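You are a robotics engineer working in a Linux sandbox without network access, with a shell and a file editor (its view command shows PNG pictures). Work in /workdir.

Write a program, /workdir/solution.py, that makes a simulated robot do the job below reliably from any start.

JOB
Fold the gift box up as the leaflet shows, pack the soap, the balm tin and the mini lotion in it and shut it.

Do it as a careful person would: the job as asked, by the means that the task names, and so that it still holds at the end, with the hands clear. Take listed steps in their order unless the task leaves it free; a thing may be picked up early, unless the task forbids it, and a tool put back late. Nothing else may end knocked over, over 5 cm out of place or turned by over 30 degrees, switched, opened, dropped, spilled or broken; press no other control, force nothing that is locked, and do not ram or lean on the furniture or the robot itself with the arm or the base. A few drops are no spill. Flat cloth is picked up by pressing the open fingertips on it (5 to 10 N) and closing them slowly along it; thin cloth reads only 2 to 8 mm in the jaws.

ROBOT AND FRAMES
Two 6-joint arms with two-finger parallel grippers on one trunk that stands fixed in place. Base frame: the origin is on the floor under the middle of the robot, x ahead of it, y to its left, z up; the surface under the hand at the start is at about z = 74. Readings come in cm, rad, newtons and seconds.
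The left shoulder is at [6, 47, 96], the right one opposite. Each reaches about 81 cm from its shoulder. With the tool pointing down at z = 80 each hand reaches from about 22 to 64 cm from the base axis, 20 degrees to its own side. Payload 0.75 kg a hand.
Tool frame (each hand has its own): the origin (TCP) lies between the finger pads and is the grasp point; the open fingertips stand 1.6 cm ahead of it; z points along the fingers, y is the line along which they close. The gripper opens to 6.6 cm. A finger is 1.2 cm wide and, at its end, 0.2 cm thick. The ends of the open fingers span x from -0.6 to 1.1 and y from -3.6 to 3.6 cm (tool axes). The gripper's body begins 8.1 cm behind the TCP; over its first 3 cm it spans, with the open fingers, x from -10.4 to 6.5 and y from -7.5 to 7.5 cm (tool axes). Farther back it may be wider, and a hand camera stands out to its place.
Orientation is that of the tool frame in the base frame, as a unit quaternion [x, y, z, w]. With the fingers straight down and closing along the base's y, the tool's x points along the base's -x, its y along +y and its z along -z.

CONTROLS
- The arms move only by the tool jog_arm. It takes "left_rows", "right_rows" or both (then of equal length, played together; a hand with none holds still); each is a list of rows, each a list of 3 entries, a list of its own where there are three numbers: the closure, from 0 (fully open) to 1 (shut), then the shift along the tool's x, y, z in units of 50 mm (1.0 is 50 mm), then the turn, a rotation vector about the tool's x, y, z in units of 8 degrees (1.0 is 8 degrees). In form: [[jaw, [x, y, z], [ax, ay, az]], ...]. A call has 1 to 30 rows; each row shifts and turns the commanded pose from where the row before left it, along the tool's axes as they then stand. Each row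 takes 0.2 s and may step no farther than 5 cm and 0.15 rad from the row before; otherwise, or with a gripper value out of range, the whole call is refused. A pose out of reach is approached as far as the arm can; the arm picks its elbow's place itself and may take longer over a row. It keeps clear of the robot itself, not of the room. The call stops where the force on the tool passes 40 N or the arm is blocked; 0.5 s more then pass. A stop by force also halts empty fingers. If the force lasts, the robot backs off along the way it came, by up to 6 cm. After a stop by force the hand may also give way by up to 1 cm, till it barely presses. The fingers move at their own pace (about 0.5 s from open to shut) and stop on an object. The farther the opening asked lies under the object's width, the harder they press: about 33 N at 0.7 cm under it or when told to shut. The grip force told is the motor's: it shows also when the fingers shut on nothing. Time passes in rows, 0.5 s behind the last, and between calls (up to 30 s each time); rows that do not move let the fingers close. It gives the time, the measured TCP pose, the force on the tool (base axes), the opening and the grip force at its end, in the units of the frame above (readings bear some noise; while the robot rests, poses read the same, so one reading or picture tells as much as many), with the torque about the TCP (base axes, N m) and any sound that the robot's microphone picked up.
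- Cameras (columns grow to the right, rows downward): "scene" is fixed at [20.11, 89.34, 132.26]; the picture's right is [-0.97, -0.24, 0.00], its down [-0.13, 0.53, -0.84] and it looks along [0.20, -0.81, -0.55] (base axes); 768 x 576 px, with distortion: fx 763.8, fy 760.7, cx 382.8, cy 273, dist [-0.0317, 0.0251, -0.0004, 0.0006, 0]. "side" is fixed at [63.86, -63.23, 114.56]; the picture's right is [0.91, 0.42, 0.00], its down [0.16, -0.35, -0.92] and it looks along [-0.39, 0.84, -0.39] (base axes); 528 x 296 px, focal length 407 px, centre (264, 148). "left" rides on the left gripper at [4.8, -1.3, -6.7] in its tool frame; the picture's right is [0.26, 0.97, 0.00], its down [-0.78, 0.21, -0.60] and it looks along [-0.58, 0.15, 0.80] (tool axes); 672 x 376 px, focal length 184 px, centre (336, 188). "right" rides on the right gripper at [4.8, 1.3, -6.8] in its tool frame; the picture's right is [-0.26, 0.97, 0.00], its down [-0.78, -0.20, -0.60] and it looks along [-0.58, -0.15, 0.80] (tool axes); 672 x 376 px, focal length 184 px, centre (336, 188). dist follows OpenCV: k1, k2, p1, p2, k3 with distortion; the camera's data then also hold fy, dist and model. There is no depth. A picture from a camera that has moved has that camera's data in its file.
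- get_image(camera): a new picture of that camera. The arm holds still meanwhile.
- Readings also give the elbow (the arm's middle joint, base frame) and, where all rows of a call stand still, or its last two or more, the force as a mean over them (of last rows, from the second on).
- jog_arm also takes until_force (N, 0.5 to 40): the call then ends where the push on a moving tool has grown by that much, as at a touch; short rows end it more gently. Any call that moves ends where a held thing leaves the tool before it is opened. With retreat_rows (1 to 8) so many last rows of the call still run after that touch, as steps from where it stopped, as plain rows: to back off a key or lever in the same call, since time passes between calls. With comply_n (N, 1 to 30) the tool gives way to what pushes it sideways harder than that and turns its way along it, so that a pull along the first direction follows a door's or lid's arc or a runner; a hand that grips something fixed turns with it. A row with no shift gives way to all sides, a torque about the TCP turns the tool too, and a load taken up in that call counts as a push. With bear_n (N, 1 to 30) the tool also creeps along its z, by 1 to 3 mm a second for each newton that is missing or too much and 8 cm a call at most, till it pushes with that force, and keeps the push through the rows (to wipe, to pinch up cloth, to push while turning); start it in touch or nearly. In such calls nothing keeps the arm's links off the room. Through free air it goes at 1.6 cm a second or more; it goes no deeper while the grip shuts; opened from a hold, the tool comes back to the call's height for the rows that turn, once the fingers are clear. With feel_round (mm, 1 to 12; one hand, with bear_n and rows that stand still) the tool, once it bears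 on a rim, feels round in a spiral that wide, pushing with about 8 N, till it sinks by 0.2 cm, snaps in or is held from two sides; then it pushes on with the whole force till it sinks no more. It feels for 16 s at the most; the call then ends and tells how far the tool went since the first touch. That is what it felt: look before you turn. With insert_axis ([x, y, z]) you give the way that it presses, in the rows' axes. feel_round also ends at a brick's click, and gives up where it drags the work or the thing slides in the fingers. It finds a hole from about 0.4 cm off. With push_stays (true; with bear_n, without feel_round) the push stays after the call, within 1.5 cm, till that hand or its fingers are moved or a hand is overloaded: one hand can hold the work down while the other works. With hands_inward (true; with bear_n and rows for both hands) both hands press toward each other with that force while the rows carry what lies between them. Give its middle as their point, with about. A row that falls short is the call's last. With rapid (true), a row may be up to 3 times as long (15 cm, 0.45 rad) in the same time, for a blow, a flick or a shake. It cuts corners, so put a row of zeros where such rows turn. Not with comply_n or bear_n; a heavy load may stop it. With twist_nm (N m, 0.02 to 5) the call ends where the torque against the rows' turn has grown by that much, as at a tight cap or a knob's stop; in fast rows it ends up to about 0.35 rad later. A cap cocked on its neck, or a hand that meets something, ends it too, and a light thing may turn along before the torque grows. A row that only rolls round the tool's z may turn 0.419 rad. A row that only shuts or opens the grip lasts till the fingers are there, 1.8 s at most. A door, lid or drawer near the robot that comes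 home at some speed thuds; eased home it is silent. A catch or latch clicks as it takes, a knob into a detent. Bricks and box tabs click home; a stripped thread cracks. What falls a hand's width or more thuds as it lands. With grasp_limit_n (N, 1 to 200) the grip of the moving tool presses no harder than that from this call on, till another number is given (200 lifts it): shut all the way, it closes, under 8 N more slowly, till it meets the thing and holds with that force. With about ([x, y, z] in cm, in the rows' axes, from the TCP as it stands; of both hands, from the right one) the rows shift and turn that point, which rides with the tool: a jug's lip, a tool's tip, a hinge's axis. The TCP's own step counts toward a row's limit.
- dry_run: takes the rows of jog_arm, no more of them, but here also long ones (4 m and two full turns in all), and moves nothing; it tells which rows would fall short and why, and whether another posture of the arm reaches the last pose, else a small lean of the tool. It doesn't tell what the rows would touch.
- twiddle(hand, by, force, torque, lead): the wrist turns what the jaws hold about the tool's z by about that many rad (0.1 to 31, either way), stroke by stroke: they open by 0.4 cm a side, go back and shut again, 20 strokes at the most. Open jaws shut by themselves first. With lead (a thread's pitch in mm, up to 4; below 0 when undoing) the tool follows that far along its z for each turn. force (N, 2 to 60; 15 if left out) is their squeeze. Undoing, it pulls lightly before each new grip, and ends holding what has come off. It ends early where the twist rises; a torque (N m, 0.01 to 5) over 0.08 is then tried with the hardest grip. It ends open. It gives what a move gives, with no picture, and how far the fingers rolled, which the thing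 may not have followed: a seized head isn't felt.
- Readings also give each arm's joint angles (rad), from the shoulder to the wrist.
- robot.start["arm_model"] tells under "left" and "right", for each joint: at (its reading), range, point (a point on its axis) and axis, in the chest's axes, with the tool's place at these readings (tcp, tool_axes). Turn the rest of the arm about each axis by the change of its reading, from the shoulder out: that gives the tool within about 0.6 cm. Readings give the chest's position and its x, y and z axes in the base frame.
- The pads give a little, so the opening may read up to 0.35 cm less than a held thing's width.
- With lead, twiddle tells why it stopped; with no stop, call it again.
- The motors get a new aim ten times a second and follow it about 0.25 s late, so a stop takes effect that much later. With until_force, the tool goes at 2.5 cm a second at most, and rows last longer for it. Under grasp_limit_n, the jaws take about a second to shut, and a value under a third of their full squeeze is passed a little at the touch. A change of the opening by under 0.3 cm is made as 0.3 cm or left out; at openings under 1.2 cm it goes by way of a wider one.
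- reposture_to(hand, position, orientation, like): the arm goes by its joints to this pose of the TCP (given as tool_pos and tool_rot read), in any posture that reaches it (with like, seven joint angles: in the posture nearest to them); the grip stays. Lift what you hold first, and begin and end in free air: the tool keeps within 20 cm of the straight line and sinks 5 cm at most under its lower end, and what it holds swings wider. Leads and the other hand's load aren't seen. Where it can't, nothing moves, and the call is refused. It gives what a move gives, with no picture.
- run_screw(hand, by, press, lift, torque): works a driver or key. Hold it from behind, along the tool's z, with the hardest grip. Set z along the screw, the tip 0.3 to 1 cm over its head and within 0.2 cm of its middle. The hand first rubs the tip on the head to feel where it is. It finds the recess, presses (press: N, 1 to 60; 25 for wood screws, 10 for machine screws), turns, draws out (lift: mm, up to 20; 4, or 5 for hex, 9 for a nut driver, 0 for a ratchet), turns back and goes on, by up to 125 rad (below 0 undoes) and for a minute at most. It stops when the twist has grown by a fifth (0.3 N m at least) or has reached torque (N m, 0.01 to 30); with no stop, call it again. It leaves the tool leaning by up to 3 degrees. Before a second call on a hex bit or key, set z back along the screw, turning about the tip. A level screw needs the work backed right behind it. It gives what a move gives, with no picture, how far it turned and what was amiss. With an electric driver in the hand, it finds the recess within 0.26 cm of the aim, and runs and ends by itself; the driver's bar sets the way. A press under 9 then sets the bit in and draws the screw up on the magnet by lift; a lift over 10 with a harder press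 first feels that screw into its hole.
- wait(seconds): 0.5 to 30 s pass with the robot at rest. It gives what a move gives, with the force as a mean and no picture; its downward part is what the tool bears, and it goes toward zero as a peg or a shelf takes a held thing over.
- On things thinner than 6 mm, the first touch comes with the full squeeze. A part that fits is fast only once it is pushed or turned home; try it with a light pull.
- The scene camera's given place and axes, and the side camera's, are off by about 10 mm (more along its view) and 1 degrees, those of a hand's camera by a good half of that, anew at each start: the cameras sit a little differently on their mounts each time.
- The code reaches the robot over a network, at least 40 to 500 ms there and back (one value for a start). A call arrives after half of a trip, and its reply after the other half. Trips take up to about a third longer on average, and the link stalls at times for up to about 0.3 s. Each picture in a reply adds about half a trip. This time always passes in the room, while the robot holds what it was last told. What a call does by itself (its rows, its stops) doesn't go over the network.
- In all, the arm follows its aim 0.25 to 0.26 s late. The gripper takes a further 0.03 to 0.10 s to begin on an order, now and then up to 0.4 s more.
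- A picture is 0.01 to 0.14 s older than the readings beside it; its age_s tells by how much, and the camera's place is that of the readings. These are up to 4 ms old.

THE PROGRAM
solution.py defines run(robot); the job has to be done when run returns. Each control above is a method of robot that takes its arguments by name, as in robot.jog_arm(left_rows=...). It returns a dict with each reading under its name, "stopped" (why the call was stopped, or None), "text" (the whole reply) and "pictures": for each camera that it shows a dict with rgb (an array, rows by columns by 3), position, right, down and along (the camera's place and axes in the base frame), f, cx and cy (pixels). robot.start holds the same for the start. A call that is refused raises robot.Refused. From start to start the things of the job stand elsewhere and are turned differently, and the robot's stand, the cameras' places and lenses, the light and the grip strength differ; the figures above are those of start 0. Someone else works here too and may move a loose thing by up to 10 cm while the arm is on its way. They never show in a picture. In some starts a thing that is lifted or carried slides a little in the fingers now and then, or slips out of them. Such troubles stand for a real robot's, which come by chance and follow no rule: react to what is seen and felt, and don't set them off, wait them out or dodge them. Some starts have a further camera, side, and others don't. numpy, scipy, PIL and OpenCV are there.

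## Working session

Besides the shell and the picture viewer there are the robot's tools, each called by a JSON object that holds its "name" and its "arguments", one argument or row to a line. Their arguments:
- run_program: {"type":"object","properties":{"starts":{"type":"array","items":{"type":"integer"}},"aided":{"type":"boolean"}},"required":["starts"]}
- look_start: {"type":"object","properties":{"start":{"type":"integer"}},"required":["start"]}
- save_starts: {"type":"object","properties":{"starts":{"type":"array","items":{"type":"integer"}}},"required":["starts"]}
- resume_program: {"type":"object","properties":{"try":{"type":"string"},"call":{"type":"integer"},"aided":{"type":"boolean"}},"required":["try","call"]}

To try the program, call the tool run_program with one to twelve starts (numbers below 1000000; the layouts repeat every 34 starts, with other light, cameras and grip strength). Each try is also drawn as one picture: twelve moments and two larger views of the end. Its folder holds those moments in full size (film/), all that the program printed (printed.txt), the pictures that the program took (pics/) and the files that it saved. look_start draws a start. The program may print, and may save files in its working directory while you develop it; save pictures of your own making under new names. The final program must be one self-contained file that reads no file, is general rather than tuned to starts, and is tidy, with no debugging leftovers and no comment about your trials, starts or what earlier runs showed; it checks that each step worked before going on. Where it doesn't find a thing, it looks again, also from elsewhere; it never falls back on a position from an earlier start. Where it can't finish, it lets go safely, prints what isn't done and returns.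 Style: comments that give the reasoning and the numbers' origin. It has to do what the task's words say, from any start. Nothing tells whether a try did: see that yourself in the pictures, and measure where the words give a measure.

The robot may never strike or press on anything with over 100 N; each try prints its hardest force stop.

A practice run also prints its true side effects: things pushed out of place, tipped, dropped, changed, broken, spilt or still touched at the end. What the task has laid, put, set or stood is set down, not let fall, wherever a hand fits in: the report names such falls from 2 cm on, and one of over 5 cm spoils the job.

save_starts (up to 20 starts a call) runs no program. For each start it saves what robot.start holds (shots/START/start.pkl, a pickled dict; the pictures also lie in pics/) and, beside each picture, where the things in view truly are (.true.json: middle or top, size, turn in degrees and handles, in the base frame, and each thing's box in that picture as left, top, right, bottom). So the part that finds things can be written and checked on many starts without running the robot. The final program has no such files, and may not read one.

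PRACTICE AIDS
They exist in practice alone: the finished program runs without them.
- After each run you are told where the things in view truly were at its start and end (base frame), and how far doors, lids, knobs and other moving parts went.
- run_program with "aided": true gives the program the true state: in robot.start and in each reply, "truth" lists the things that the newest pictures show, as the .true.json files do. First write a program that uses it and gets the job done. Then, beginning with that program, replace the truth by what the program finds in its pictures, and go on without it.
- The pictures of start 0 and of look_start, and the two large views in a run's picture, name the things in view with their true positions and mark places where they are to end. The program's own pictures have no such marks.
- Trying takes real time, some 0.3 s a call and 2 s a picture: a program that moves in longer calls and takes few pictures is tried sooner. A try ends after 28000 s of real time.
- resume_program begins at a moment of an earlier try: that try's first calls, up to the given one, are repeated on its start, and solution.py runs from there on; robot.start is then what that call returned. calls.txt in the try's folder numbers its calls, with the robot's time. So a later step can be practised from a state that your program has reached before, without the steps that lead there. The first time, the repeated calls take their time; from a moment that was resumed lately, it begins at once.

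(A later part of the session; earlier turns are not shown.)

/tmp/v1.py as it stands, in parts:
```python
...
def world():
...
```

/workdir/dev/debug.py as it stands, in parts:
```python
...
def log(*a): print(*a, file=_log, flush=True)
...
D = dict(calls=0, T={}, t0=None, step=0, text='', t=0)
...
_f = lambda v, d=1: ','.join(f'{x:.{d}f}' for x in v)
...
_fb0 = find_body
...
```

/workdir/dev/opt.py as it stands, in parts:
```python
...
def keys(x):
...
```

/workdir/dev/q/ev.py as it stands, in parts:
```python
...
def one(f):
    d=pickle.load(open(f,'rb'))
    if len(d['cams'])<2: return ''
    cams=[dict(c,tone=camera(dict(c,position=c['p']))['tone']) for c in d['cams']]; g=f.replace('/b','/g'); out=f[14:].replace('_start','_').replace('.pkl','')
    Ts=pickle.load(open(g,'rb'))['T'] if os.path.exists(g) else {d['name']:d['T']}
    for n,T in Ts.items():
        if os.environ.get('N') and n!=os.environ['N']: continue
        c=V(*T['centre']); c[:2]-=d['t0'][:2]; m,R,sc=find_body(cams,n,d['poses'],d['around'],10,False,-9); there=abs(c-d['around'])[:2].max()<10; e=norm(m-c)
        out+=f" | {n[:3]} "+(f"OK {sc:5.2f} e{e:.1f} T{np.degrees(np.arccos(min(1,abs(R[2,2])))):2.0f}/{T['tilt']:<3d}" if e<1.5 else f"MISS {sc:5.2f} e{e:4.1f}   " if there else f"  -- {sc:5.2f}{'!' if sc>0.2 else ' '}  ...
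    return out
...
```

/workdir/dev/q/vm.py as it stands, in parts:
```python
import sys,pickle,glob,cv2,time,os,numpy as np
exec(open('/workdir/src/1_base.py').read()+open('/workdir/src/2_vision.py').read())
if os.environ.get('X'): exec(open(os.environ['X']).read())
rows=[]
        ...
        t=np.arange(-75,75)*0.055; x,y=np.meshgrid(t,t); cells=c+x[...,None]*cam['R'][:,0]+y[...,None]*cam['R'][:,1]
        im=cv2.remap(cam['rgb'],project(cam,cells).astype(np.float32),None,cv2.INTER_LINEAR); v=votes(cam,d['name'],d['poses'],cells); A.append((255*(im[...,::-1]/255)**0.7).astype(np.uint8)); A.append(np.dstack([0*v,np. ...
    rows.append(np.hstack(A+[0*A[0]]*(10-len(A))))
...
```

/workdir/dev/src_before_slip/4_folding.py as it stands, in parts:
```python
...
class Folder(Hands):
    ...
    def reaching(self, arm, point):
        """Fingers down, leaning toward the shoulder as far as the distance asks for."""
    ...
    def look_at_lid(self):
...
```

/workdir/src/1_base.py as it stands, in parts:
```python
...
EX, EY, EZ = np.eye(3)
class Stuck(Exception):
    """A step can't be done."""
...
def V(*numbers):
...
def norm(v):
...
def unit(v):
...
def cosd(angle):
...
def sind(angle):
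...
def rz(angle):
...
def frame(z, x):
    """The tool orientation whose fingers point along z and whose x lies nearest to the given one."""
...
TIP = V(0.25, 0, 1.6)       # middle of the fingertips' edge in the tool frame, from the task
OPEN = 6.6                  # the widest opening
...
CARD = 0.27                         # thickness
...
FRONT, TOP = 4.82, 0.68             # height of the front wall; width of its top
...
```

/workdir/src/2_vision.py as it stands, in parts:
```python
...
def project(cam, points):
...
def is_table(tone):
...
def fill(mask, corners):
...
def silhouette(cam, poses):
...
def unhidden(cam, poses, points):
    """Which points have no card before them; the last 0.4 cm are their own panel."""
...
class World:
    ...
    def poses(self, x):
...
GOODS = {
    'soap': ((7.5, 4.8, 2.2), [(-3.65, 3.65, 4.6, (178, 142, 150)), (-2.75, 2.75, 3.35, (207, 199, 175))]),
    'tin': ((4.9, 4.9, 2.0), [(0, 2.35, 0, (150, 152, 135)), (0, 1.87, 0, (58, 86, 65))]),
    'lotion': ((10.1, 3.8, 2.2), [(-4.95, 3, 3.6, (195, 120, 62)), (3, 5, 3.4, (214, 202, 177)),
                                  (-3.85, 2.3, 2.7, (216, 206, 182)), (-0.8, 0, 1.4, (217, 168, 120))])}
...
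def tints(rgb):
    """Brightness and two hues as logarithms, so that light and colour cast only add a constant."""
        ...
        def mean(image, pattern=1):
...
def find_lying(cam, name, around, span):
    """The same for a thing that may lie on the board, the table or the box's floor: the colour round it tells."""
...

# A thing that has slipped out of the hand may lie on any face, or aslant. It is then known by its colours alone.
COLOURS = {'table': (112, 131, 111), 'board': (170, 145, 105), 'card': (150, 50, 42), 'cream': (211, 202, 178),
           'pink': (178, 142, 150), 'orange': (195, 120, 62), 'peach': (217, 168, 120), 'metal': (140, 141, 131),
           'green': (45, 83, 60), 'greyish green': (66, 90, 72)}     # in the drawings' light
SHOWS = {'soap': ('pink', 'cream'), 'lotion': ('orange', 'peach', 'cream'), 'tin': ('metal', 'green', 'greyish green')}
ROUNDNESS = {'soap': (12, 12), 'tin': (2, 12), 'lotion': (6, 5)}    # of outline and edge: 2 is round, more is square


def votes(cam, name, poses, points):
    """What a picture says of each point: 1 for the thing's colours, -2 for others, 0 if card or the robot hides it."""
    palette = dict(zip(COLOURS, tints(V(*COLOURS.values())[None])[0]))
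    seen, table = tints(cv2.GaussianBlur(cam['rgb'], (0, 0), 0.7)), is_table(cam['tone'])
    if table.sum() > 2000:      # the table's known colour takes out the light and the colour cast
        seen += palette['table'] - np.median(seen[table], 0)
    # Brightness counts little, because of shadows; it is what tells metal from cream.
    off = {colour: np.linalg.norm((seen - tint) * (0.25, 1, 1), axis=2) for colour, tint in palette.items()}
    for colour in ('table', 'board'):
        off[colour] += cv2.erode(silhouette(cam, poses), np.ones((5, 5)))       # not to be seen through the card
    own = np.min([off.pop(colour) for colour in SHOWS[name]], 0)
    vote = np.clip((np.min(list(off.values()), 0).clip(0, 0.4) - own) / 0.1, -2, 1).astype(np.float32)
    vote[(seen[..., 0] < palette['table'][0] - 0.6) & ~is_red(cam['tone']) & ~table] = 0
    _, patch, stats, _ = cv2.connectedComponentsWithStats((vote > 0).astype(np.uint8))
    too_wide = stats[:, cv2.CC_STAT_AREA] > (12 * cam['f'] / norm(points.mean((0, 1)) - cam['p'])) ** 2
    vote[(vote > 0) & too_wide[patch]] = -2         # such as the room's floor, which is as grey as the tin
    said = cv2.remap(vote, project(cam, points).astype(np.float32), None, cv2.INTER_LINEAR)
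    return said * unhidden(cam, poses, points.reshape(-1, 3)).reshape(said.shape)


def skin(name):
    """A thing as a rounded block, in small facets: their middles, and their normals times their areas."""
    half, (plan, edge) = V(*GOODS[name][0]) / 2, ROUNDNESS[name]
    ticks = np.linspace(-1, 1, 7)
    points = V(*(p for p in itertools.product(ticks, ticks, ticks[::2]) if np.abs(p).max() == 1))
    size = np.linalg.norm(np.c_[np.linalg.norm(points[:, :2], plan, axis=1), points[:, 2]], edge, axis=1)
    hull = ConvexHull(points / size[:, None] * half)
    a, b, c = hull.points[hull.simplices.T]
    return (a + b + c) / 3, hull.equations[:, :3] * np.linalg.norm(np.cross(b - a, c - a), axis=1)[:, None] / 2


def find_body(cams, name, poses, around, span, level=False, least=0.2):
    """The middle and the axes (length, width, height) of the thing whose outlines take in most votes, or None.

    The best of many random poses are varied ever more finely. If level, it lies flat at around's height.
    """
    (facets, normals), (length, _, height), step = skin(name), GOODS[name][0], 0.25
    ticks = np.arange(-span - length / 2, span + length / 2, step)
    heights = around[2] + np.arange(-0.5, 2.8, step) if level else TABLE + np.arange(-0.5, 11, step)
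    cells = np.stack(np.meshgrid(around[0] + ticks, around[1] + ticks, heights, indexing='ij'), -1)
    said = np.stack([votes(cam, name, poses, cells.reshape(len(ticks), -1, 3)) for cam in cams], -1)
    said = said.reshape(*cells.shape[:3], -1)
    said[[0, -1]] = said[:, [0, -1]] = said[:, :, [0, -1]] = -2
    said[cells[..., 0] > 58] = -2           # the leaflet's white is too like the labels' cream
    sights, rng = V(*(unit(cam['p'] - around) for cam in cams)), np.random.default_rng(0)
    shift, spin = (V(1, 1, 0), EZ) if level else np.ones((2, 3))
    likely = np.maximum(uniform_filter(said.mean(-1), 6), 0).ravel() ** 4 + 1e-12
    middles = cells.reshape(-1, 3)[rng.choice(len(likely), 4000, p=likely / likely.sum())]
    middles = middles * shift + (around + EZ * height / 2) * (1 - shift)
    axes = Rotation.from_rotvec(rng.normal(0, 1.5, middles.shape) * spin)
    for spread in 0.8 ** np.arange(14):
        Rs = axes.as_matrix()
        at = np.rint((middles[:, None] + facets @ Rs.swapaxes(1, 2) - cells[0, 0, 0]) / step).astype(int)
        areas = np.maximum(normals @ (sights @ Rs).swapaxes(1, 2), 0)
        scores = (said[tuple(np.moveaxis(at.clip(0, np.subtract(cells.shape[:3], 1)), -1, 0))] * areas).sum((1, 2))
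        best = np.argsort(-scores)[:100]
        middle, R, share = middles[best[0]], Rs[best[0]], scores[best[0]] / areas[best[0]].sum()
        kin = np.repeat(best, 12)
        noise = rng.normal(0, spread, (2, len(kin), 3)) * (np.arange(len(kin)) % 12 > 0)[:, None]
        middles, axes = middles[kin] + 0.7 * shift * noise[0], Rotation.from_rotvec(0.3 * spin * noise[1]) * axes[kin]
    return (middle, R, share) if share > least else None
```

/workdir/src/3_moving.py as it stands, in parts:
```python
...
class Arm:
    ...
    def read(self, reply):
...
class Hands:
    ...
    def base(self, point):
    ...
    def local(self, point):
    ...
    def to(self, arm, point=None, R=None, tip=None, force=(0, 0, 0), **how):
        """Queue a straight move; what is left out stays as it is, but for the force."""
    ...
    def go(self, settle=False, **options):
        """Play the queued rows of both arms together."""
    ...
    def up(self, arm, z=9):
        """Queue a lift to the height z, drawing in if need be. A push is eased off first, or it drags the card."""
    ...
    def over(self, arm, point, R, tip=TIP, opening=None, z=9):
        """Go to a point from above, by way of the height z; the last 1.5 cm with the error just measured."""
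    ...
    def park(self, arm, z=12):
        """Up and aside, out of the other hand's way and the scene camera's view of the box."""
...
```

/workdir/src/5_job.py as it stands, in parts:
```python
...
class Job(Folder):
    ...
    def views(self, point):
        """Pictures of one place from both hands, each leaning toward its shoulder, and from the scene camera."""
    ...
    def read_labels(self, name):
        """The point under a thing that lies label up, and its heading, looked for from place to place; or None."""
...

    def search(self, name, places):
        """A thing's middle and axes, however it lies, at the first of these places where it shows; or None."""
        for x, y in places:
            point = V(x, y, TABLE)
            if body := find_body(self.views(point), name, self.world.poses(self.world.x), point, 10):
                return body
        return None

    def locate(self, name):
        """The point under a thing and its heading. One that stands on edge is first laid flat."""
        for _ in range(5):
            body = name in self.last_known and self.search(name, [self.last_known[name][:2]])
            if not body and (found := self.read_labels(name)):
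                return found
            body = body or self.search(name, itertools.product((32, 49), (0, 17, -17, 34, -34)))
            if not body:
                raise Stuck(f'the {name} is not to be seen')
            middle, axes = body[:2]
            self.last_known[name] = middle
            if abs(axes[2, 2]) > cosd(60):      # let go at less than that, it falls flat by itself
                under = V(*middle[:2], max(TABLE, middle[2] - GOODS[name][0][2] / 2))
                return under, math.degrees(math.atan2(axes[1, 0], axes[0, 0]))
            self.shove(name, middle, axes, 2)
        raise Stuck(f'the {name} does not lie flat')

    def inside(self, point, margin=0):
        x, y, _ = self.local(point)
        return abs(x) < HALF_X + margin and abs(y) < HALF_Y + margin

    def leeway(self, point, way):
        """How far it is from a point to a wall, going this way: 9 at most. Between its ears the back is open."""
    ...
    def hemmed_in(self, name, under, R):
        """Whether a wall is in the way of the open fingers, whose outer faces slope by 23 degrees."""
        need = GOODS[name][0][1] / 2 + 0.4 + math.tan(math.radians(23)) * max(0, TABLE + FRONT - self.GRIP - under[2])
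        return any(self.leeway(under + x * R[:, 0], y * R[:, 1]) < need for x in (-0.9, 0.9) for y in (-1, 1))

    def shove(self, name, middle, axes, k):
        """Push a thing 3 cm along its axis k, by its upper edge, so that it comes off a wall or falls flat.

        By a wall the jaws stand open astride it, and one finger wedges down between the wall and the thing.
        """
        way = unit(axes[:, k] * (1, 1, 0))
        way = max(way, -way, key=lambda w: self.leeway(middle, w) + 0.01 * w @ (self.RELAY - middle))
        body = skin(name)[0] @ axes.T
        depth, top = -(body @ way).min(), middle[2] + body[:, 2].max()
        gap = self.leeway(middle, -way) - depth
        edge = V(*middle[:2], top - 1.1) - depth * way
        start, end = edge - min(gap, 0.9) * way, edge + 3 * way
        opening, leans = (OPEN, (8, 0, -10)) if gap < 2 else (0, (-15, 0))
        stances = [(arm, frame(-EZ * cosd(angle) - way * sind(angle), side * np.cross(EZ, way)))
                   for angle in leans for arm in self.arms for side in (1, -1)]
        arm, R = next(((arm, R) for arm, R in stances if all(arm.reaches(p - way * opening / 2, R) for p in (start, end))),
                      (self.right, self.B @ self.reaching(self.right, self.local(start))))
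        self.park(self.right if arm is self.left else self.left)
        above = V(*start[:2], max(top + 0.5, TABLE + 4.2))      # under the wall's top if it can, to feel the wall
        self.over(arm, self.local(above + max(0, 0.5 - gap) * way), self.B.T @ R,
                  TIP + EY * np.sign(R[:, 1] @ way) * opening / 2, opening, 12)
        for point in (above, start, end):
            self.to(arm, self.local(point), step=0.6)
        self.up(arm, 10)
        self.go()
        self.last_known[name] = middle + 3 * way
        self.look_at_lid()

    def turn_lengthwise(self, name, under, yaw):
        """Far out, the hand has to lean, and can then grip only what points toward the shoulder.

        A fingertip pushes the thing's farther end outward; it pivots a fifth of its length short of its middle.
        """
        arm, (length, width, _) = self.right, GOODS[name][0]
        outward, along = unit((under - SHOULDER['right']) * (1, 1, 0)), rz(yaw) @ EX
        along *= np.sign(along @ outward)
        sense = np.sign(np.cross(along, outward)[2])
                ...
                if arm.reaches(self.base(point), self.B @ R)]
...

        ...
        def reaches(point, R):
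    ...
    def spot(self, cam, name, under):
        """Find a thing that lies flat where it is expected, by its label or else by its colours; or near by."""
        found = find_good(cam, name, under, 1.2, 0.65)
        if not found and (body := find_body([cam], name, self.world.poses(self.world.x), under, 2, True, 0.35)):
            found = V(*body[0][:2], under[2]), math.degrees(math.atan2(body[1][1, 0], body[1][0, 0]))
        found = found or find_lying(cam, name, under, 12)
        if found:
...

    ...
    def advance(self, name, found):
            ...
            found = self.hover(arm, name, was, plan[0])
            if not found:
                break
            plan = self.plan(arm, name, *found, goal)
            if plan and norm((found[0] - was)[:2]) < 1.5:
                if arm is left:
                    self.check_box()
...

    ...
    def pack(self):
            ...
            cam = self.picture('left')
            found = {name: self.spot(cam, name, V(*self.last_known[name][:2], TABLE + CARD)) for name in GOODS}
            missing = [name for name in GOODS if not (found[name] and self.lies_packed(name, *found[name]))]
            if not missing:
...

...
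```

View /tmp/v.png

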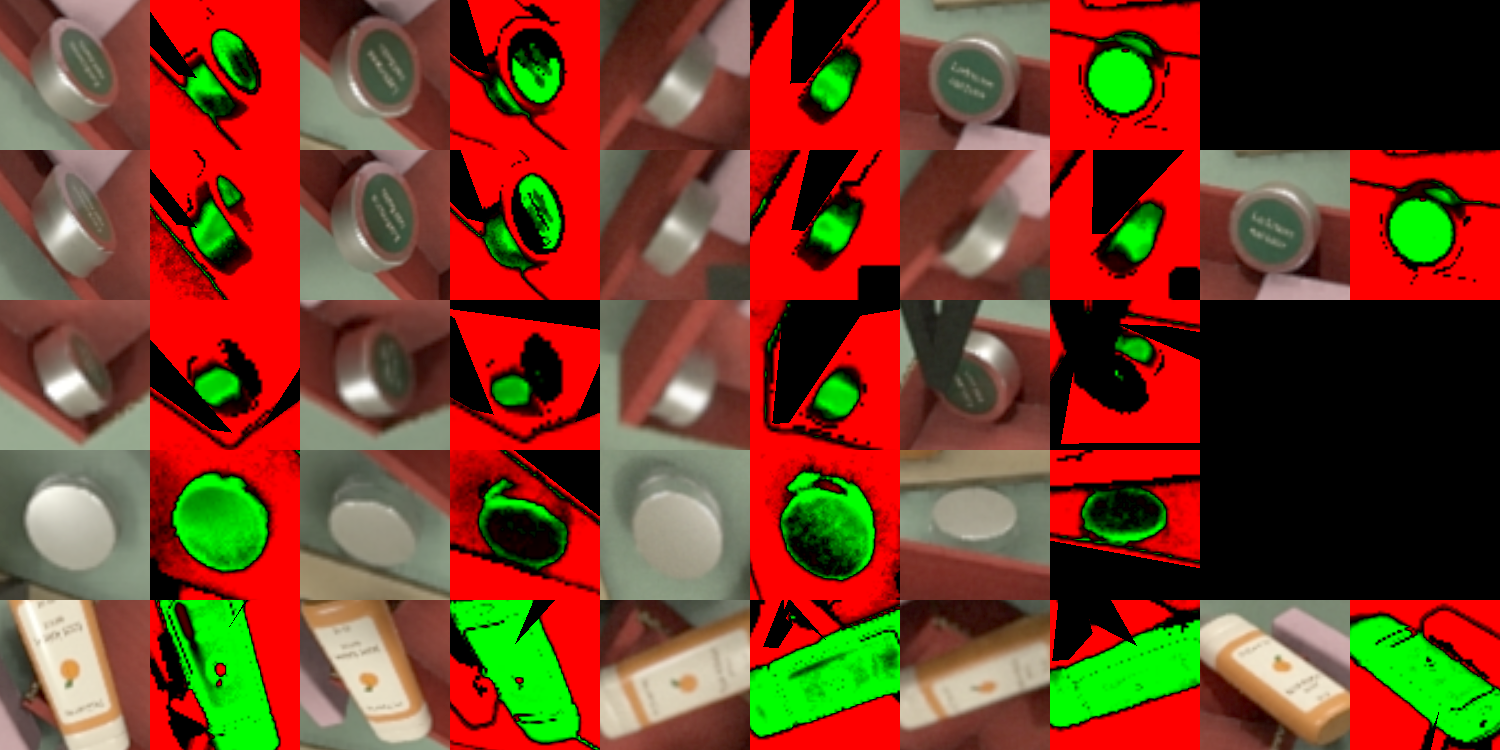

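```bash
cd /workdir && python3 - <<'EOF'
p='src/2_vision.py'; s=open(p).read()
i=s.index('# A thing that has slipped out of the hand')
s=s[:i]+'''# A thing that has slipped out of the hand may lie on any face, or aslant. It is then known by its colours alone.
BACKDROPS = V((112, 131, 111), (170, 145, 105), (150, 50, 42))      # table, board and card in the drawings' light
ROUNDNESS = {'soap': (12, 12), 'tin': (2, 12), 'lotion': (6, 5)}    # of outline and edge: 2 is round, more is square


def skin(name):
    """A thing as a rounded block, in small facets: their middles, and their normals times their areas."""
    half, (plan, edge) = V(*GOODS[name][0]) / 2, ROUNDNESS[name]
    ticks = np.linspace(-1, 1, 7)
    points = V(*(p for p in itertools.product(ticks, ticks, ticks[::2]) if np.abs(p).max() == 1))
    size = np.linalg.norm(np.c_[np.linalg.norm(points[:, :2], plan, axis=1), points[:, 2]], edge, axis=1)
    hull = ConvexHull(points / size[:, None] * half)
    a, b, c = hull.points[hull.simplices.T]
    return (a + b + c) / 3, hull.equations[:, :3] * np.linalg.norm(np.cross(b - a, c - a), axis=1)[:, None] / 2


def others_in_view(cams, name, around):
    """Points round each of the other things that lie label up near by."""
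    for other in GOODS.keys() - {name}:
        if found := next(filter(None, (find_lying(cam, other, around, 15) for cam in cams)), None):
            yield found[0] + EZ * GOODS[other][0][2] / 2 + 1.12 * skin(other)[0] @ rz(found[1]).T


def votes(cam, name, poses, others, points):
    """What a picture says of each point: 1 for the thing's hues, less than 0 for others, 0 if it may be hidden."""
    backdrops, own = tints(BACKDROPS[None])[0], tints(V(*(layer[3] for layer in GOODS[name][1]))[None])[0]
    seen, table = tints(cv2.GaussianBlur(cam['rgb'], (0, 0), 0.7)), is_table(cam['tone'])
    if table.sum() > 2000:      # the table's known colour takes out the light and the colour cast
        seen += backdrops[0] - np.median(seen[table], 0)
    seen[..., 1] = np.maximum(seen[..., 1], own[:, 1].min() if name == 'tin' else -9)       # a deeper green is green
    near, other = (np.min([np.linalg.norm((seen - tint)[..., 1:], axis=2) for tint in palette], 0)
                   for palette in (own, backdrops))
    other[cv2.erode(silhouette(cam, poses), np.ones((5, 5))) > 0] = 1       # before the card, little is mistaken
    # The tin mirrors what is round it, so a foreign hue tells less against it.
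    vote = np.clip((np.minimum(other, 0.4) - near) / 0.1, -0.5 if name == 'tin' else -2, 1).astype(np.float32)
    redness = cam['tone'][..., 1]
    vote[(seen[..., 0] < backdrops[0, 0] - 0.6) & (redness > -0.08) & (redness < 0.2)] = 0      # the robot
    taken = np.zeros(vote.shape, np.uint8)
    for hull in others:
        fill(taken, project(cam, hull))
    _, patch, stats, _ = cv2.connectedComponentsWithStats((vote > 0).astype(np.uint8))
    too_wide = stats[:, cv2.CC_STAT_AREA] > (12 * cam['f'] / norm(points.mean((0, 1)) - cam['p'])) ** 2
    vote[(vote > 0) & (too_wide[patch] | (taken > 0))] = 0      # the room's floor and the labels are much like the tin
    said = cv2.remap(vote, project(cam, points).astype(np.float32), None, cv2.INTER_LINEAR)
    return said * unhidden(cam, poses, points.reshape(-1, 3)).reshape(said.shape)


'''+s[s.index('def find_body'):]
s=s.replace("""    said = np.stack([votes(cam, name, poses, cells.reshape(len(ticks), -1, 3)) for cam in cams], -1)
""","""    others = [] if level else list(others_in_view(cams, name, around))
    said = np.stack([votes(cam, name, poses, others, cells.reshape(len(ticks), -1, 3)) for cam in cams], -1)
""")
open(p,'w').write(s)
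EOF
sed -i "s/v=votes(cam,d\['name'\],d\['poses'\],cells)/v=votes(cam,d['name'],d['poses'],O,cells)/; s/^    A=\[\]$/    A=[]; O=list(others_in_view(cams,d['name'],d['around']))/" dev/q/vm.py
time OMP_NUM_THREADS=1 python3 dev/q/ev.py '074*/b*.pkl' '075*/b[23]*.pkl' '075*/b455.pkl' '076*/b[37]??.pkl' '076*/b4[02]?.pkl' '076*/b6[69]?.pkl'
```

```text
074_146/b282 | soa OK  0.80 e0.3 T86/90  | tin   --  0.04  e19.1   | lot   --  0.18  e 6.8  
074_146/b328 | soa OK  0.57 e0.5 T42/90  | tin OK  0.39 e0.3 T88/99  | lot   --  0.43! e 4.7  
074_146/b420 | soa OK  0.57 e0.1 T83/90  | tin MISS  0.25 e 9.4    | lot OK  0.74 e0.2 T 5/3  
075_146/b286 | soa OK  0.88 e0.5 T89/90  | tin   -- -0.02  e17.9   | lot   --  0.53! e 4.1  
075_146/b305 | soa OK  0.88 e0.3 T89/90  | tin OK  0.57 e0.7 T29/0   | lot   --  0.30! e 2.3  
075_146/b324 | soa MISS  0.96 e 3.7    | tin OK  0.59 e0.4 T29/0   | lot   --  0.35! e 2.3  
075_146/b389 | soa OK  0.81 e0.3 T 7/180 | tin OK  0.85 e0.6 T22/180 | lot   --  0.40! e12.9  
075_146/b455 | soa MISS  0.32 e 7.1    | tin OK  0.58 e0.6 T28/180 | lot OK  0.87 e0.2 T 3/0  
076_146/b308 | soa OK  0.95 e0.3 T 3/180 | tin   --  0.45! e 1.8   | lot   --  0.39! e 2.2  
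076_146/b373 | soa OK  0.82 e0.2 T 9/180 | tin OK  0.41 e0.4 T71/68  | lot   --  0.18  e 5.4  
076_146/b738 | soa   --  0.06  e 3.3   | tin   -- -0.20  e19.4   | lot   -- -0.56  e11.0  
076_146/b748 | soa OK  0.82 e0.3 T 0/180 | tin   --  0.00  e 3.9   | lot OK  0.61 e0.2 T11/0  
076_146/b758 | soa   -- -0.21  e45.3   | tin   -- -0.04  e41.6   | lot   --  0.01  e52.3  
076_146/b766 | soa   --  0.20! e 8.8   | tin   --  0.00  e21.4   | lot OK  0.68 e0.4 T17/0  
076_146/b774 | soa   --  0.31! e52.9   | tin   --  0.25! e52.7   | lot   --  0.23! e60.5  
076_146/b791 | soa   --  0.31! e53.7   | tin   --  0.25! e52.5   | lot   --  0.33! e60.5  
076_146/b404 | soa OK  0.56 e0.5 T 8/180 | tin OK  0.49 e0.5 T56/69  | lot OK  0.80 e1.1 T 8/0  
076_146/b421 | soa   -- -0.45  e25.7   | tin   -- -0.12  e19.4   | lot OK  0.89 e0.3 T 7/0  
076_146/b665 | soa MISS  0.18 e 9.8    | tin OK  0.43 e1.5 T41/87  | lot OK  0.87 e0.5 T14/0  
076_146/b694 | soa   -- -0.59  e29.3   | tin   -- -0.17  e28.8   | lot   -- -0.39  e26.7  
real	7m6.351s
user	13m25.962s
sys	0m16.823s
```

```bash
cd /workdir && python3 - <<'EOF'
p='src/2_vision.py'; s=open(p).read()
s=s.replace("(find_lying(cam, other, around, 15) for cam in cams)","(find_lying(cam, other, around, 15) for cam in cams[::2])")
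s=s.replace('''def find_body(cams, name, poses, around, span, level=False, least=0.2):
    """The middle and the axes (length, width, height) of the thing whose outlines take in most votes, or None.

    The best of many random poses are varied ever more finely. If level, it lies flat at around's height.
    """''','''def find_body(cams, name, poses, around, span, level=False):
    """The pose in which a thing's outlines take in most votes: their mean, its middle, and its axes, longest first.

    The best of many random poses are varied ever more finely. If level, it lies flat at around's height.
    The mean is 0.55 to 0.95 where the thing is, 0.4 for the tin among red walls, and mostly under 0.3 elsewhere.
    """''')
s=s.replace('''        best = np.argsort(-scores)[:100]
        middle, R, share = middles[best[0]], Rs[best[0]], scores[best[0]] / areas[best[0]].sum()
''','''        best = np.argsort(-scores + 1e3 * (middles[:, 2] > TABLE + 6.5))[:100]      # nothing holds it higher up
        body = scores[best[0]] / areas[best[0]].sum(), middles[best[0]], Rs[best[0]]
''').replace("    return (middle, R, share) if share > least else None\n","    return body\n")
open(p,'w').write(s)

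p='src/5_job.py'; s=open(p).read()
i=s.index('    def search(self'); j=s.index('    def inside(self')
s=s[:i]+'''    def search(self, name, places):
        """A thing's middle and axes, however it lies, where it shows best of these places; or None."""
        best = (0.3,)
        for point in (V(x, y, TABLE) for x, y in places):
            body = find_body(self.views(point), name, self.world.poses(self.world.x), point, 10)
            best = max(best, body, key=lambda body: body[0])
            if best[0] > 0.6:
                break
        return best[1:] or None

    def locate(self, name):
        """The point under a thing and its heading. One that stands on edge is first laid flat."""
        for _ in range(5):
            body = name in self.last_known and self.search(name, [self.last_known.pop(name)[:2]])
            if not body and (found := self.read_labels(name)):
                return found
            body = body or self.search(name, itertools.product((34, 49), (17, 0, -17, 34)))
            if not body:
                raise Stuck(f'the {name} is not to be seen')
            middle, axes = body
            if abs(axes[2, 2]) > cosd(45):      # let go at that slant, it falls flat by itself
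                under = V(*middle[:2], max(TABLE, middle[2] - GOODS[name][0][2] / 2))
                return under, math.degrees(math.atan2(axes[1, 0], axes[0, 0]))
            self.shove(name, middle, axes, 2)
        raise Stuck(f'the {name} does not lie flat')

'''+s[j:]
s=s.replace('''        if not found and (body := find_body([cam], name, self.world.poses(self.world.x), under, 2, True, 0.35)):
            found = V(*body[0][:2], under[2]), math.degrees(math.atan2(body[1][1, 0], body[1][0, 0]))
''','''        if not found:
            mean, middle, axes = find_body([cam], name, self.world.poses(self.world.x), under, 2, level=True)
            if mean > 0.4:
                found = V(*middle[:2], under[2]), math.degrees(math.atan2(axes[1, 0], axes[0, 0]))
''')
s=s.replace('''            found = {name: self.spot(cam, name, V(*self.last_known[name][:2], TABLE + CARD)) for name in GOODS}
''','''            found = {name: self.spot(cam, name, self.base((*self.PLACES[name], CARD))) for name in GOODS}
''')
open(p,'w').write(s)

p='dev/debug.py'; s=open(p).read()
i=s.index('def find_body('); j=s.index('_pic0 =')
s=s[:i]+'''def find_body(cams, name, poses, around, span, level=False):
    r = _fb0(cams, name, poses, around, span, level); t = D['T'].get(name)
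    if t:
        pickle.dump(dict(cams=[{k: v for k, v in c.items() if k != 'tone'} for c in cams], T=t, t0=D['t0'], name=name, around=around, poses=poses, span=span, level=level), open(f"b{D['calls']}.pkl", 'wb'))
    log(f"#{D['calls']} BODY {name} n{len(cams)} sc {r[0]:.2f} {_f(r[1])} T{np.degrees(np.arccos(min(1, abs(r[2][2, 2])))):.0f}", f"| {_f(V(*t['centre']) - V(*D['t0'][:2], 0))} T{t['tilt']}{'?' * t.get('old', 0)}" if t else '')
    return r
'''+s[j:]
open(p,'w').write(s)
EOF
sed -i "s/m,R,sc=find_body(cams,n,d\['poses'\],d\['around'\],10,False,-9)/sc,m,R=find_body(cams,n,d['poses'],d['around'],10)/" dev/q/ev.py
cat >> dev/x_drop.py <<'EOF'
# give up early in tests
_vw0 = Job.views
def _vw(s, p):
    D['nv'] = D.get('nv', 0) + 1
    if D['nv'] > 22: raise Stuck('test budget')
    return _vw0(s, p)
Job.views = _vw
EOF
dev/mk runs/071_start146/w227.pkl dev/x_drop.py stop=shut
```

```text
(no output)
```

{"name": "resume_program", "arguments": {
  "try": "071_start146",
  "call": 227,
  "aided": true
}}

```text
start 146: the program ran to its end; ended at 1283 s after 388 calls; force stops 0; side effects: balm tin was let fall 4 cm into its place; picture: runs/077_start146/film.png
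truly, at the start (base frame, cm): gift box middle [36.1, 21.7, 74.1], turned -6.0 degrees; soap middle [36.7, -15.7, 75.9], turned 135.0 degrees; gift box inside top [36.1, 21.8, 74.3], turned -6.0 degrees; balm tin middle [43.0, -9.5, 75.8], turned 119.0 degrees; mini lotion middle [50.5, -4.8, 75.9], turned -146.0 degrees; parts board middle [43.6, -10.2, 74.4], turned 129.0 degrees; gift box back wall middle [36.9, 30.9, 74.1], turned to -0.0 degrees (shut 90.0, open 0.0); gift box left side middle [25.0, 22.7, 74.1], turned to 0.0 degrees (shut 90.0, open 0.0); gift box front wall middle [35.2, 12.4, 74.1], turned to -0.0 degrees (shut 90.0, open 0.0); gift box inner wall middle [34.6, 7.0, 74.1], turned to 0.0 degrees (shut 90.0, open 0.0); gift box right side middle [47.1, 20.6, 74.1], turned to 0.0 degrees (shut 90.0, open 0.0); gift box wall top middle [34.9, 9.6, 74.1], turned to -0.0 degrees (shut 90.0, open 0.0); gift box left back ear middle [25.9, 31.9, 74.1], turned to 0.0 degrees (shut 90.0, open 0.0); gift box left front ear middle [24.1, 13.3, 74.1], turned to -0.0 degrees (shut 90.0, open 0.0); gift box right back ear middle [47.9, 29.8, 74.1], turned to 0.0 degrees (shut 90.0, open 0.0); gift box right front ear middle [46.1, 11.1, 74.1], turned to -0.0 degrees (shut 90.0, open 0.0)
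truly, at the end (base frame, cm): gift box middle [40.0, 18.2, 74.1], turned 20.0 degrees; soap middle [37.5, 15.8, 75.4], turned -160.0 degrees; gift box inside top [40.0, 18.3, 74.3], turned 20.0 degrees; balm tin middle [41.9, 13.8, 76.7], turned -160.0 degrees; mini lotion middle [50.5, -4.8, 75.9], turned -146.0 degrees; gift box lid flap middle [33.3, 36.9, 87.6], turned to 58.6 degrees (shut 90.0, open 0.0); gift box lid middle [34.9, 32.7, 81.5], turned to -0.1 degrees (shut 90.0, open 0.0); gift box right lid wing middle [42.9, 34.6, 83.0], turned to 88.3 degrees (shut 90.0, open 0.0); gift box left lid wing middle [27.4, 29.0, 83.0], turned to 86.8 degrees (shut 90.0, open 0.0); gift box back wall middle [37.1, 26.4, 75.7], turned to 40.9 degrees (shut 90.0, open 0.0); gift box right back ear middle [43.4, 26.5, 76.6], turned to 86.9 degrees (shut 90.0, open 0.0); gift box left back ear middle [32.1, 22.5, 76.6], turned to 86.7 degrees (shut 90.0, open 0.0); parts board middle [43.6, -10.2, 74.4], turned 129.0 degrees; gift box right side middle [48.2, 21.1, 76.6], turned to 88.8 degrees (shut 90.0, open 0.0); gift box left side middle [31.8, 15.3, 76.6], turned to 88.8 degrees (shut 90.0, open 0.0); gift box wall top middle [42.3, 12.0, 79.0], turned to 79.5 degrees (shut 90.0, open 0.0)
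truly, parts that move: gift box back wall turns from 90 (shut) to 0 (open) degrees: -0 at the start, -0 to 41.4 on the way, 40.9 at the end; gift box left side turns from 90 (shut) to 0 (open) degrees: 0 at the start, 0 to 88.8 on the way, 88.8 at the end; gift box front wall turns from 90 (shut) to 0 (open) degrees: -0 at the start, -0 to 90 on the way, 89.5 at the end; gift box inner wall turns from 90 (shut) to 0 (open) degrees: 0 at the start, 0 to 100.2 on the way, 99.5 at the end; gift box right side turns from 90 (shut) to 0 (open) degrees: 0 at the start, 0 to 88.8 on the way, 88.8 at the end; gift box wall top turns from 90 (shut) to 0 (open) degrees: -0 at the start, -0 to 80.3 on the way, 79.5 at the end; gift box left back ear turns from 90 (shut) to 0 (open) degrees: 0 at the start, 0 to 86.7 on the way, 86.7 at the end; gift box left front ear turns from 90 (shut) to 0 (open) degrees: -0 at the start, -0 to 89.6 on the way, 89.6 at the end
stopped at pack the tin is not to be seen
```

```bash
cd /workdir && dev/pk | head -60
```

```text
-- #227 t=559 pack soap
-- #227 t=559 try: the box does not stay in place
#254 set_down<carry r -7.9,-14.1,0.6
DROP soap 0.45 -5.5,-6.9,6.9
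#286 BODY soap n5 sc 0.87 34.4,4.5,76.8 T90 | 34.3,4.4,76.4 T90
RAKE soap 2 -7.3,-11.1,2.7
#308 BODY soap n5 sc 0.95 34.6,0.6,75.4 T4 | 34.4,0.5,75.1 T180
#312 BODY soap n1 sc 0.99 34.5,0.6,75.4 T0 | 34.4,0.5,75.1 T180
#321 set_down<carry l -3.1,-1.2,1.1
#325 BODY soap n1 sc 0.97 36.3,14.9,75.4 T0 | 36.2,14.8,75.4 T180
-- #325 t=735 pack tin
#344 set_down<carry r -7.8,-14.0,0.5
DROP tin 0.62 1.0,-4.9,6.9
#373 BODY tin n4 sc 0.25 40.3,12.1,76.9 T73 | 40.3,12.3,76.7 T95
#415 BODY tin n4 sc 0.27 40.3,12.2,77.4 T36 | 40.3,12.3,76.7 T95
#427 BODY tin n5 sc 0.09 39.8,11.2,77.6 T90 | 40.3,12.3,76.7 T95
#437 BODY tin n4 sc -0.13 23.3,-26.9,80.1 T71 | 40.3,12.3,76.7 T95
#445 BODY tin n3 sc 0.00 30.8,28.9,74.8 T48 | 40.3,12.3,76.7 T95
#455 BODY tin n4 sc 0.31 40.1,12.3,77.3 T57 | 40.3,12.3,76.7 T95
#465 BODY tin n4 sc -0.01 40.2,9.7,78.5 T64 | 40.3,12.3,76.7 T95
#475 BODY tin n4 sc 0.01 38.5,-26.8,80.1 T62 | 40.3,12.3,76.7 T95
#483 BODY tin n3 sc 0.00 42.0,30.7,75.9 T69 | 40.3,12.3,76.7 T95
RAKE tin 2 -0.1,-4.8,3.2
#501 BODY tin n4 sc 0.24 41.6,13.2,76.9 T69 | 41.7,13.6,76.7 T96
#543 BODY tin n4 sc 0.25 41.7,13.2,77.3 T32 | 41.7,13.6,76.7 T96
#555 BODY tin n5 sc -0.22 38.7,8.4,75.8 T77 | 41.7,13.6,76.7 T96
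#565 BODY tin n4 sc -0.18 23.4,-25.6,77.8 T77 | 41.7,13.6,76.7 T96
#573 BODY tin n3 sc 0.02 44.8,33.1,79.6 T88 | 41.7,13.6,76.7 T96
#583 BODY tin n4 sc 0.26 41.7,13.5,76.9 T73 | 41.7,13.6,76.7 T96
#593 BODY tin n4 sc -0.16 41.2,9.7,79.4 T59 | 41.7,13.6,76.7 T96
#603 BODY tin n4 sc 0.01 38.2,-26.9,80.3 T72 | 41.7,13.6,76.7 T96
#611 BODY tin n3 sc 0.00 39.4,32.5,75.5 T26 | 41.7,13.6,76.7 T96
STOPPED pack Stuck('the tin is not to be seen') ['_pgd:2115', '_pg:2064', 'pack_good:1827', 'locate:1574']
```

```bash
cd /workdir && python3 - <<'EOF'
p='src/5_job.py'; s=open(p).read()
i=s.index('    def shove(self'); j=s.index('    def turn_lengthwise')
s=s[:i]+'''    def shove(self, name, middle, axes, k):
        """Push a thing along its axis k, by its upper edge, so that it comes off a wall or falls flat."""
        way = unit(axes[:, k] * (1, 1, 0))
        way = max(way, -way, key=lambda w: self.leeway(middle, w) + 0.01 * w @ (self.RELAY - middle))
        body = skin(name)[0] @ axes.T
        depth, top = -(body @ way).min(), middle[2] + body[:, 2].max()
        gap = self.leeway(middle, -way) - depth
        if gap >= 2:                                # the shut fingers, their leading face upright
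            opening, leans, behind, push = 0, (-15, 0), 0.9, 3
        elif gap > 0.9 and self.inside(middle):     # a push would take the box along, so the jaws spread the gap
            opening, leans, behind, push = 0, (20, 10), gap - 0.5, 1
        else:                                       # astride the wall, one finger wedges down between the two
            opening, leans, behind, push = OPEN, (8, 0, -10), gap, 3
        start = V(*middle[:2], top - 1.4) - (depth + behind) * way
        stances = [(arm, frame(-EZ * cosd(angle) - way * sind(angle), side * np.cross(EZ, way)))
                   for angle in leans for arm in self.arms for side in (1, -1)]
        arm, R = next(((arm, R) for arm, R in stances
                       if all(arm.reaches(start + (along - opening / 2) * way, R) for along in (0, push))),
                      (self.right, self.B @ self.reaching(self.right, self.local(start))))
        self.park(self.right if arm is self.left else self.left)
        above = V(*start[:2], max(top + 0.5, TABLE + 4.2))      # if it can, the finger meets the wall from the side
        self.over(arm, self.local(above + 0.5 * way), self.B.T @ R, TIP + EY * np.sign(R[:, 1] @ way) * opening / 2,
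                  opening, 12)
        self.to(arm, self.local(above), n=2)
        self.to(arm, self.local(start), force=-3 * EZ, step=0.6)
        self.to(arm, self.local(start + push * way), opening=max(opening, 2), n=6)
        self.up(arm, 10)
        self.go()
        self.last_known[name] = middle + 3 * way
        self.look_at_lid()

'''+s[j:]
s=s.replace('''        best = (0.3,)
''','''        sure = 0.25 if name == 'tin' else 0.6       # see find_body
        best = (0.6 * sure,)
''').replace("if best[0] > 0.6:","if best[0] > sure:")
s=s.replace("need = GOODS[name][0][1] / 2 + 0.4 + math.tan(math.radians(23)) * max(0, TABLE + FRONT - self.GRIP - under[2])","need = GOODS[name][0][1] / 2 + 0.4 + math.tan(math.radians(23)) * max(0, TABLE + FRONT - 1.3 - under[2])")
open(p,'w').write(s)
p='src/2_vision.py'; s=open(p).read()
s=s.replace("The mean is 0.55 to 0.95 where the thing is, 0.4 for the tin among red walls, and mostly under 0.3 elsewhere.","The mean is 0.55 to 0.95 where the thing is and under 0.35 elsewhere; for the tin, 0.25 to 0.85 and under 0.1.")
open(p,'w').write(s)
EOF
sed -i 's/^SLIPS = .*/SLIPS = dict(soap=[0.72], tin=[0.62], lotion=[0.45])/' dev/x_drop.py; dev/mk runs/071_start146/w227.pkl dev/x_drop.py stop=shut
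```

```text
(no output)
```

{"name": "resume_program", "arguments": {
  "try": "071_start146",
  "call": 227,
  "aided": true
}}

```text
start 146: the program ran to its end; ended at 1027 s after 273 calls; force stops 0; side effects: none; picture: runs/078_start146/film.png
truly, at the start (base frame, cm): gift box middle [36.1, 21.7, 74.1], turned -6.0 degrees; soap middle [36.7, -15.7, 75.9], turned 135.0 degrees; gift box inside top [36.1, 21.8, 74.3], turned -6.0 degrees; balm tin middle [43.0, -9.5, 75.8], turned 119.0 degrees; mini lotion middle [50.5, -4.8, 75.9], turned -146.0 degrees; parts board middle [43.6, -10.2, 74.4], turned 129.0 degrees; gift box back wall middle [36.9, 30.9, 74.1], turned to -0.0 degrees (shut 90.0, open 0.0); gift box left side middle [25.0, 22.7, 74.1], turned to 0.0 degrees (shut 90.0, open 0.0); gift box front wall middle [35.2, 12.4, 74.1], turned to -0.0 degrees (shut 90.0, open 0.0); gift box inner wall middle [34.6, 7.0, 74.1], turned to 0.0 degrees (shut 90.0, open 0.0); gift box right side middle [47.1, 20.6, 74.1], turned to 0.0 degrees (shut 90.0, open 0.0); gift box wall top middle [34.9, 9.6, 74.1], turned to -0.0 degrees (shut 90.0, open 0.0); gift box left back ear middle [25.9, 31.9, 74.1], turned to 0.0 degrees (shut 90.0, open 0.0); gift box left front ear middle [24.1, 13.3, 74.1], turned to -0.0 degrees (shut 90.0, open 0.0); gift box right back ear middle [47.9, 29.8, 74.1], turned to 0.0 degrees (shut 90.0, open 0.0); gift box right front ear middle [46.1, 11.1, 74.1], turned to -0.0 degrees (shut 90.0, open 0.0)
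truly, at the end (base frame, cm): gift box middle [39.1, 17.5, 74.1], turned 14.0 degrees; soap middle [36.0, 15.0, 75.4], turned -169.0 degrees; gift box inside top [39.1, 17.6, 74.3], turned 14.0 degrees; balm tin middle [43.6, 16.9, 75.3], turned -75.0 degrees; mini lotion middle [38.4, 21.1, 75.4], turned 104.0 degrees; gift box wall top middle [40.7, 11.1, 79.0], turned to 82.7 degrees (shut 90.0, open 0.0); gift box left back ear middle [31.7, 22.6, 76.6], turned to 86.6 degrees (shut 90.0, open 0.0); gift box right back ear middle [43.4, 25.4, 76.6], turned to 86.8 degrees (shut 90.0, open 0.0); gift box inner wall middle [40.6, 11.4, 76.7], turned to 96.4 degrees (shut 90.0, open 0.0); gift box back wall middle [37.1, 26.0, 75.7], turned to 40.9 degrees (shut 90.0, open 0.0); gift box lid middle [35.5, 32.5, 81.5], turned to -0.2 degrees (shut 90.0, open 0.0); gift box front wall middle [40.8, 10.7, 76.6], turned to 89.4 degrees (shut 90.0, open 0.0); gift box left side middle [30.7, 15.4, 76.6], turned to 88.8 degrees (shut 90.0, open 0.0); gift box right side middle [47.6, 19.5, 76.6], turned to 88.8 degrees (shut 90.0, open 0.0); gift box left lid wing middle [27.6, 29.6, 83.0], turned to 86.8 degrees (shut 90.0, open 0.0); gift box right lid wing middle [43.7, 33.5, 83.0], turned to 88.3 degrees (shut 90.0, open 0.0)
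truly, parts that move: gift box back wall turns from 90 (shut) to 0 (open) degrees: -0 at the start, -0 to 41.4 on the way, 40.9 at the end; gift box left side turns from 90 (shut) to 0 (open) degrees: 0 at the start, 0 to 88.8 on the way, 88.8 at the end; gift box front wall turns from 90 (shut) to 0 (open) degrees: -0 at the start, -0 to 90.2 on the way, 89.4 at the end; gift box inner wall turns from 90 (shut) to 0 (open) degrees: 0 at the start, 0 to 100.2 on the way, 96.4 at the end; gift box right side turns from 90 (shut) to 0 (open) degrees: 0 at the start, 0 to 88.8 on the way, 88.8 at the end; gift box wall top turns from 90 (shut) to 0 (open) degrees: -0 at the start, -0 to 82.7 on the way, 82.7 at the end; gift box left back ear turns from 90 (shut) to 0 (open) degrees: 0 at the start, 0 to 86.7 on the way, 86.6 at the end; gift box left front ear turns from 90 (shut) to 0 (open) degrees: -0 at the start, -0 to 89.7 on the way, 89.6 at the end
finished
```

```bash
cd /workdir && dev/pk | head -60
```

```text
-- #227 t=559 pack soap
-- #227 t=559 try: the box does not stay in place
#254 set_down<carry r -8.0,-14.2,0.6
DROP soap 0.72 -4.2,-3.6,6.9
#286 BODY soap n5 sc 0.64 35.8,11.9,76.7 T89 | 35.7,11.9,76.7 T90
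RAKE soap 2 -4.4,-4.3,2.7
#303 BODY soap n4 sc 0.65 35.2,13.6,76.7 T90 | 35.2,13.6,76.7 T90
RAKE soap 2 -4.5,-2.8,2.6
#320 BODY soap n4 sc 0.72 34.3,17.0,75.5 T16 | 34.3,17.1,75.4 T180
#324 BODY soap n1 sc 0.96 34.5,17.3,75.5 T0 | 34.3,17.1,75.4 T180
#333 set_down<carry l -3.4,-1.3,1.2
#337 BODY soap n1 sc 0.98 35.9,15.3,75.4 T0 | 35.7,15.2,75.4 T180
-- #337 t=758 pack tin
#356 set_down<carry r -7.7,-14.4,0.5
DROP tin 0.62 1.0,-5.0,6.9
#385 BODY tin n4 sc 0.85 42.8,2.7,75.3 T8 | 42.8,2.6,75.0 T180
#389 BODY tin n1 sc 0.96 42.8,2.5,75.3 T0 | 42.8,2.6,75.0 T180
#398 set_down<carry l 4.5,-1.4,1.5
#402 BODY tin n1 sc 0.95 43.6,16.7,75.3 T0 | 43.4,16.7,75.3 T180
-- #402 t=856 pack lotion
#421 set_down<carry r -7.9,-14.7,0.3
#452 BODY lotion n5 sc 0.84 26.3,-0.4,75.3 T21 | 26.3,-0.6,75.1 T0
DROP lotion 0.45 -7.3,-4.3,7.1
#481 BODY lotion n5 sc 0.85 29.9,2.9,75.2 T24 | 29.8,2.6,75.1 T180
#494 set_down<carry l 0.4,3.7,1.4
#500 BODY soap n1 sc 0.98 35.6,15.0,75.4 T0 | 35.8,14.8,75.4 T180
#500 BODY tin n1 sc 0.97 43.5,16.7,75.3 T0 | 43.4,16.7,75.3 T180
FINISHED t=1027 -0.1,-0.0,0.5 bw=41 fbe=87 ffe=90? fs=89 gw=88 f=59? fw=89 iw=96 nbe=87 nfe=90? ns=89 nw=87 wt=83
```

```bash
cd /workdir && dev/ls runs/078_start146 286 310 | cut -c1-170; dev/ls runs/078_start146 420 470 | cut -c1-200
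```

```text
#286 BODY soap n5 sc 0.64 35.8,11.9,76.7 T89 | 35.7,11.9,76.7 T90
RAKE soap 2 -4.4,-4.3,2.7
#290 shove<_rk l -4.5,-6.4,9.8 e -0.1,0.0,-0.2 F -0,-0,-2 | -0.1,0.3,-0.4 bw=41 f=59? iw=96 wt=83  
#293 LOOK SLSLSL at 38.9,17.4,13.7 bw=41 f=59  | -0.1,-0.1,0.3 bw=41 f=59 iw=96 wt=83
#295 views<_vw l -5.1,0.4,22.5 e 0.3,0.3,-0.4 F -1,2,-1 | -0.1,-0.1,0.3 bw=41 f=59 iw=96 wt=83  
#297 views<_vw l -9.8,8.2,19.9 e 0.0,-0.3,0.0 F 1,-1,-0 | -0.1,-0.1,0.3 bw=41 f=59 iw=96 wt=83  
#300 views<_vw r -12.3,-11.8,18.3 e 0.3,0.1,-0.5 F -2,-4,0 | -0.1,-0.1,0.3 bw=41? f=59 iw=96 wt=83  
#303 BODY soap n4 sc 0.65 35.2,13.6,76.7 T90 | 35.2,13.6,76.7 T90
RAKE soap 2 -4.5,-2.8,2.6
#307 shove<_rk l -4.6,-1.9,10.0 e -0.1,-0.1,-0.0 F 0,-1,-2 w1.99 | -0.1,-0.1,0.3 bw=41 f=59? iw=96 wt=83  
#310 LOOK SLSLSL at 38.9,17.4,13.7 bw=41 f=59  | -0.1,-0.1,0.3 bw=41 f=59 iw=96? wt=83
```

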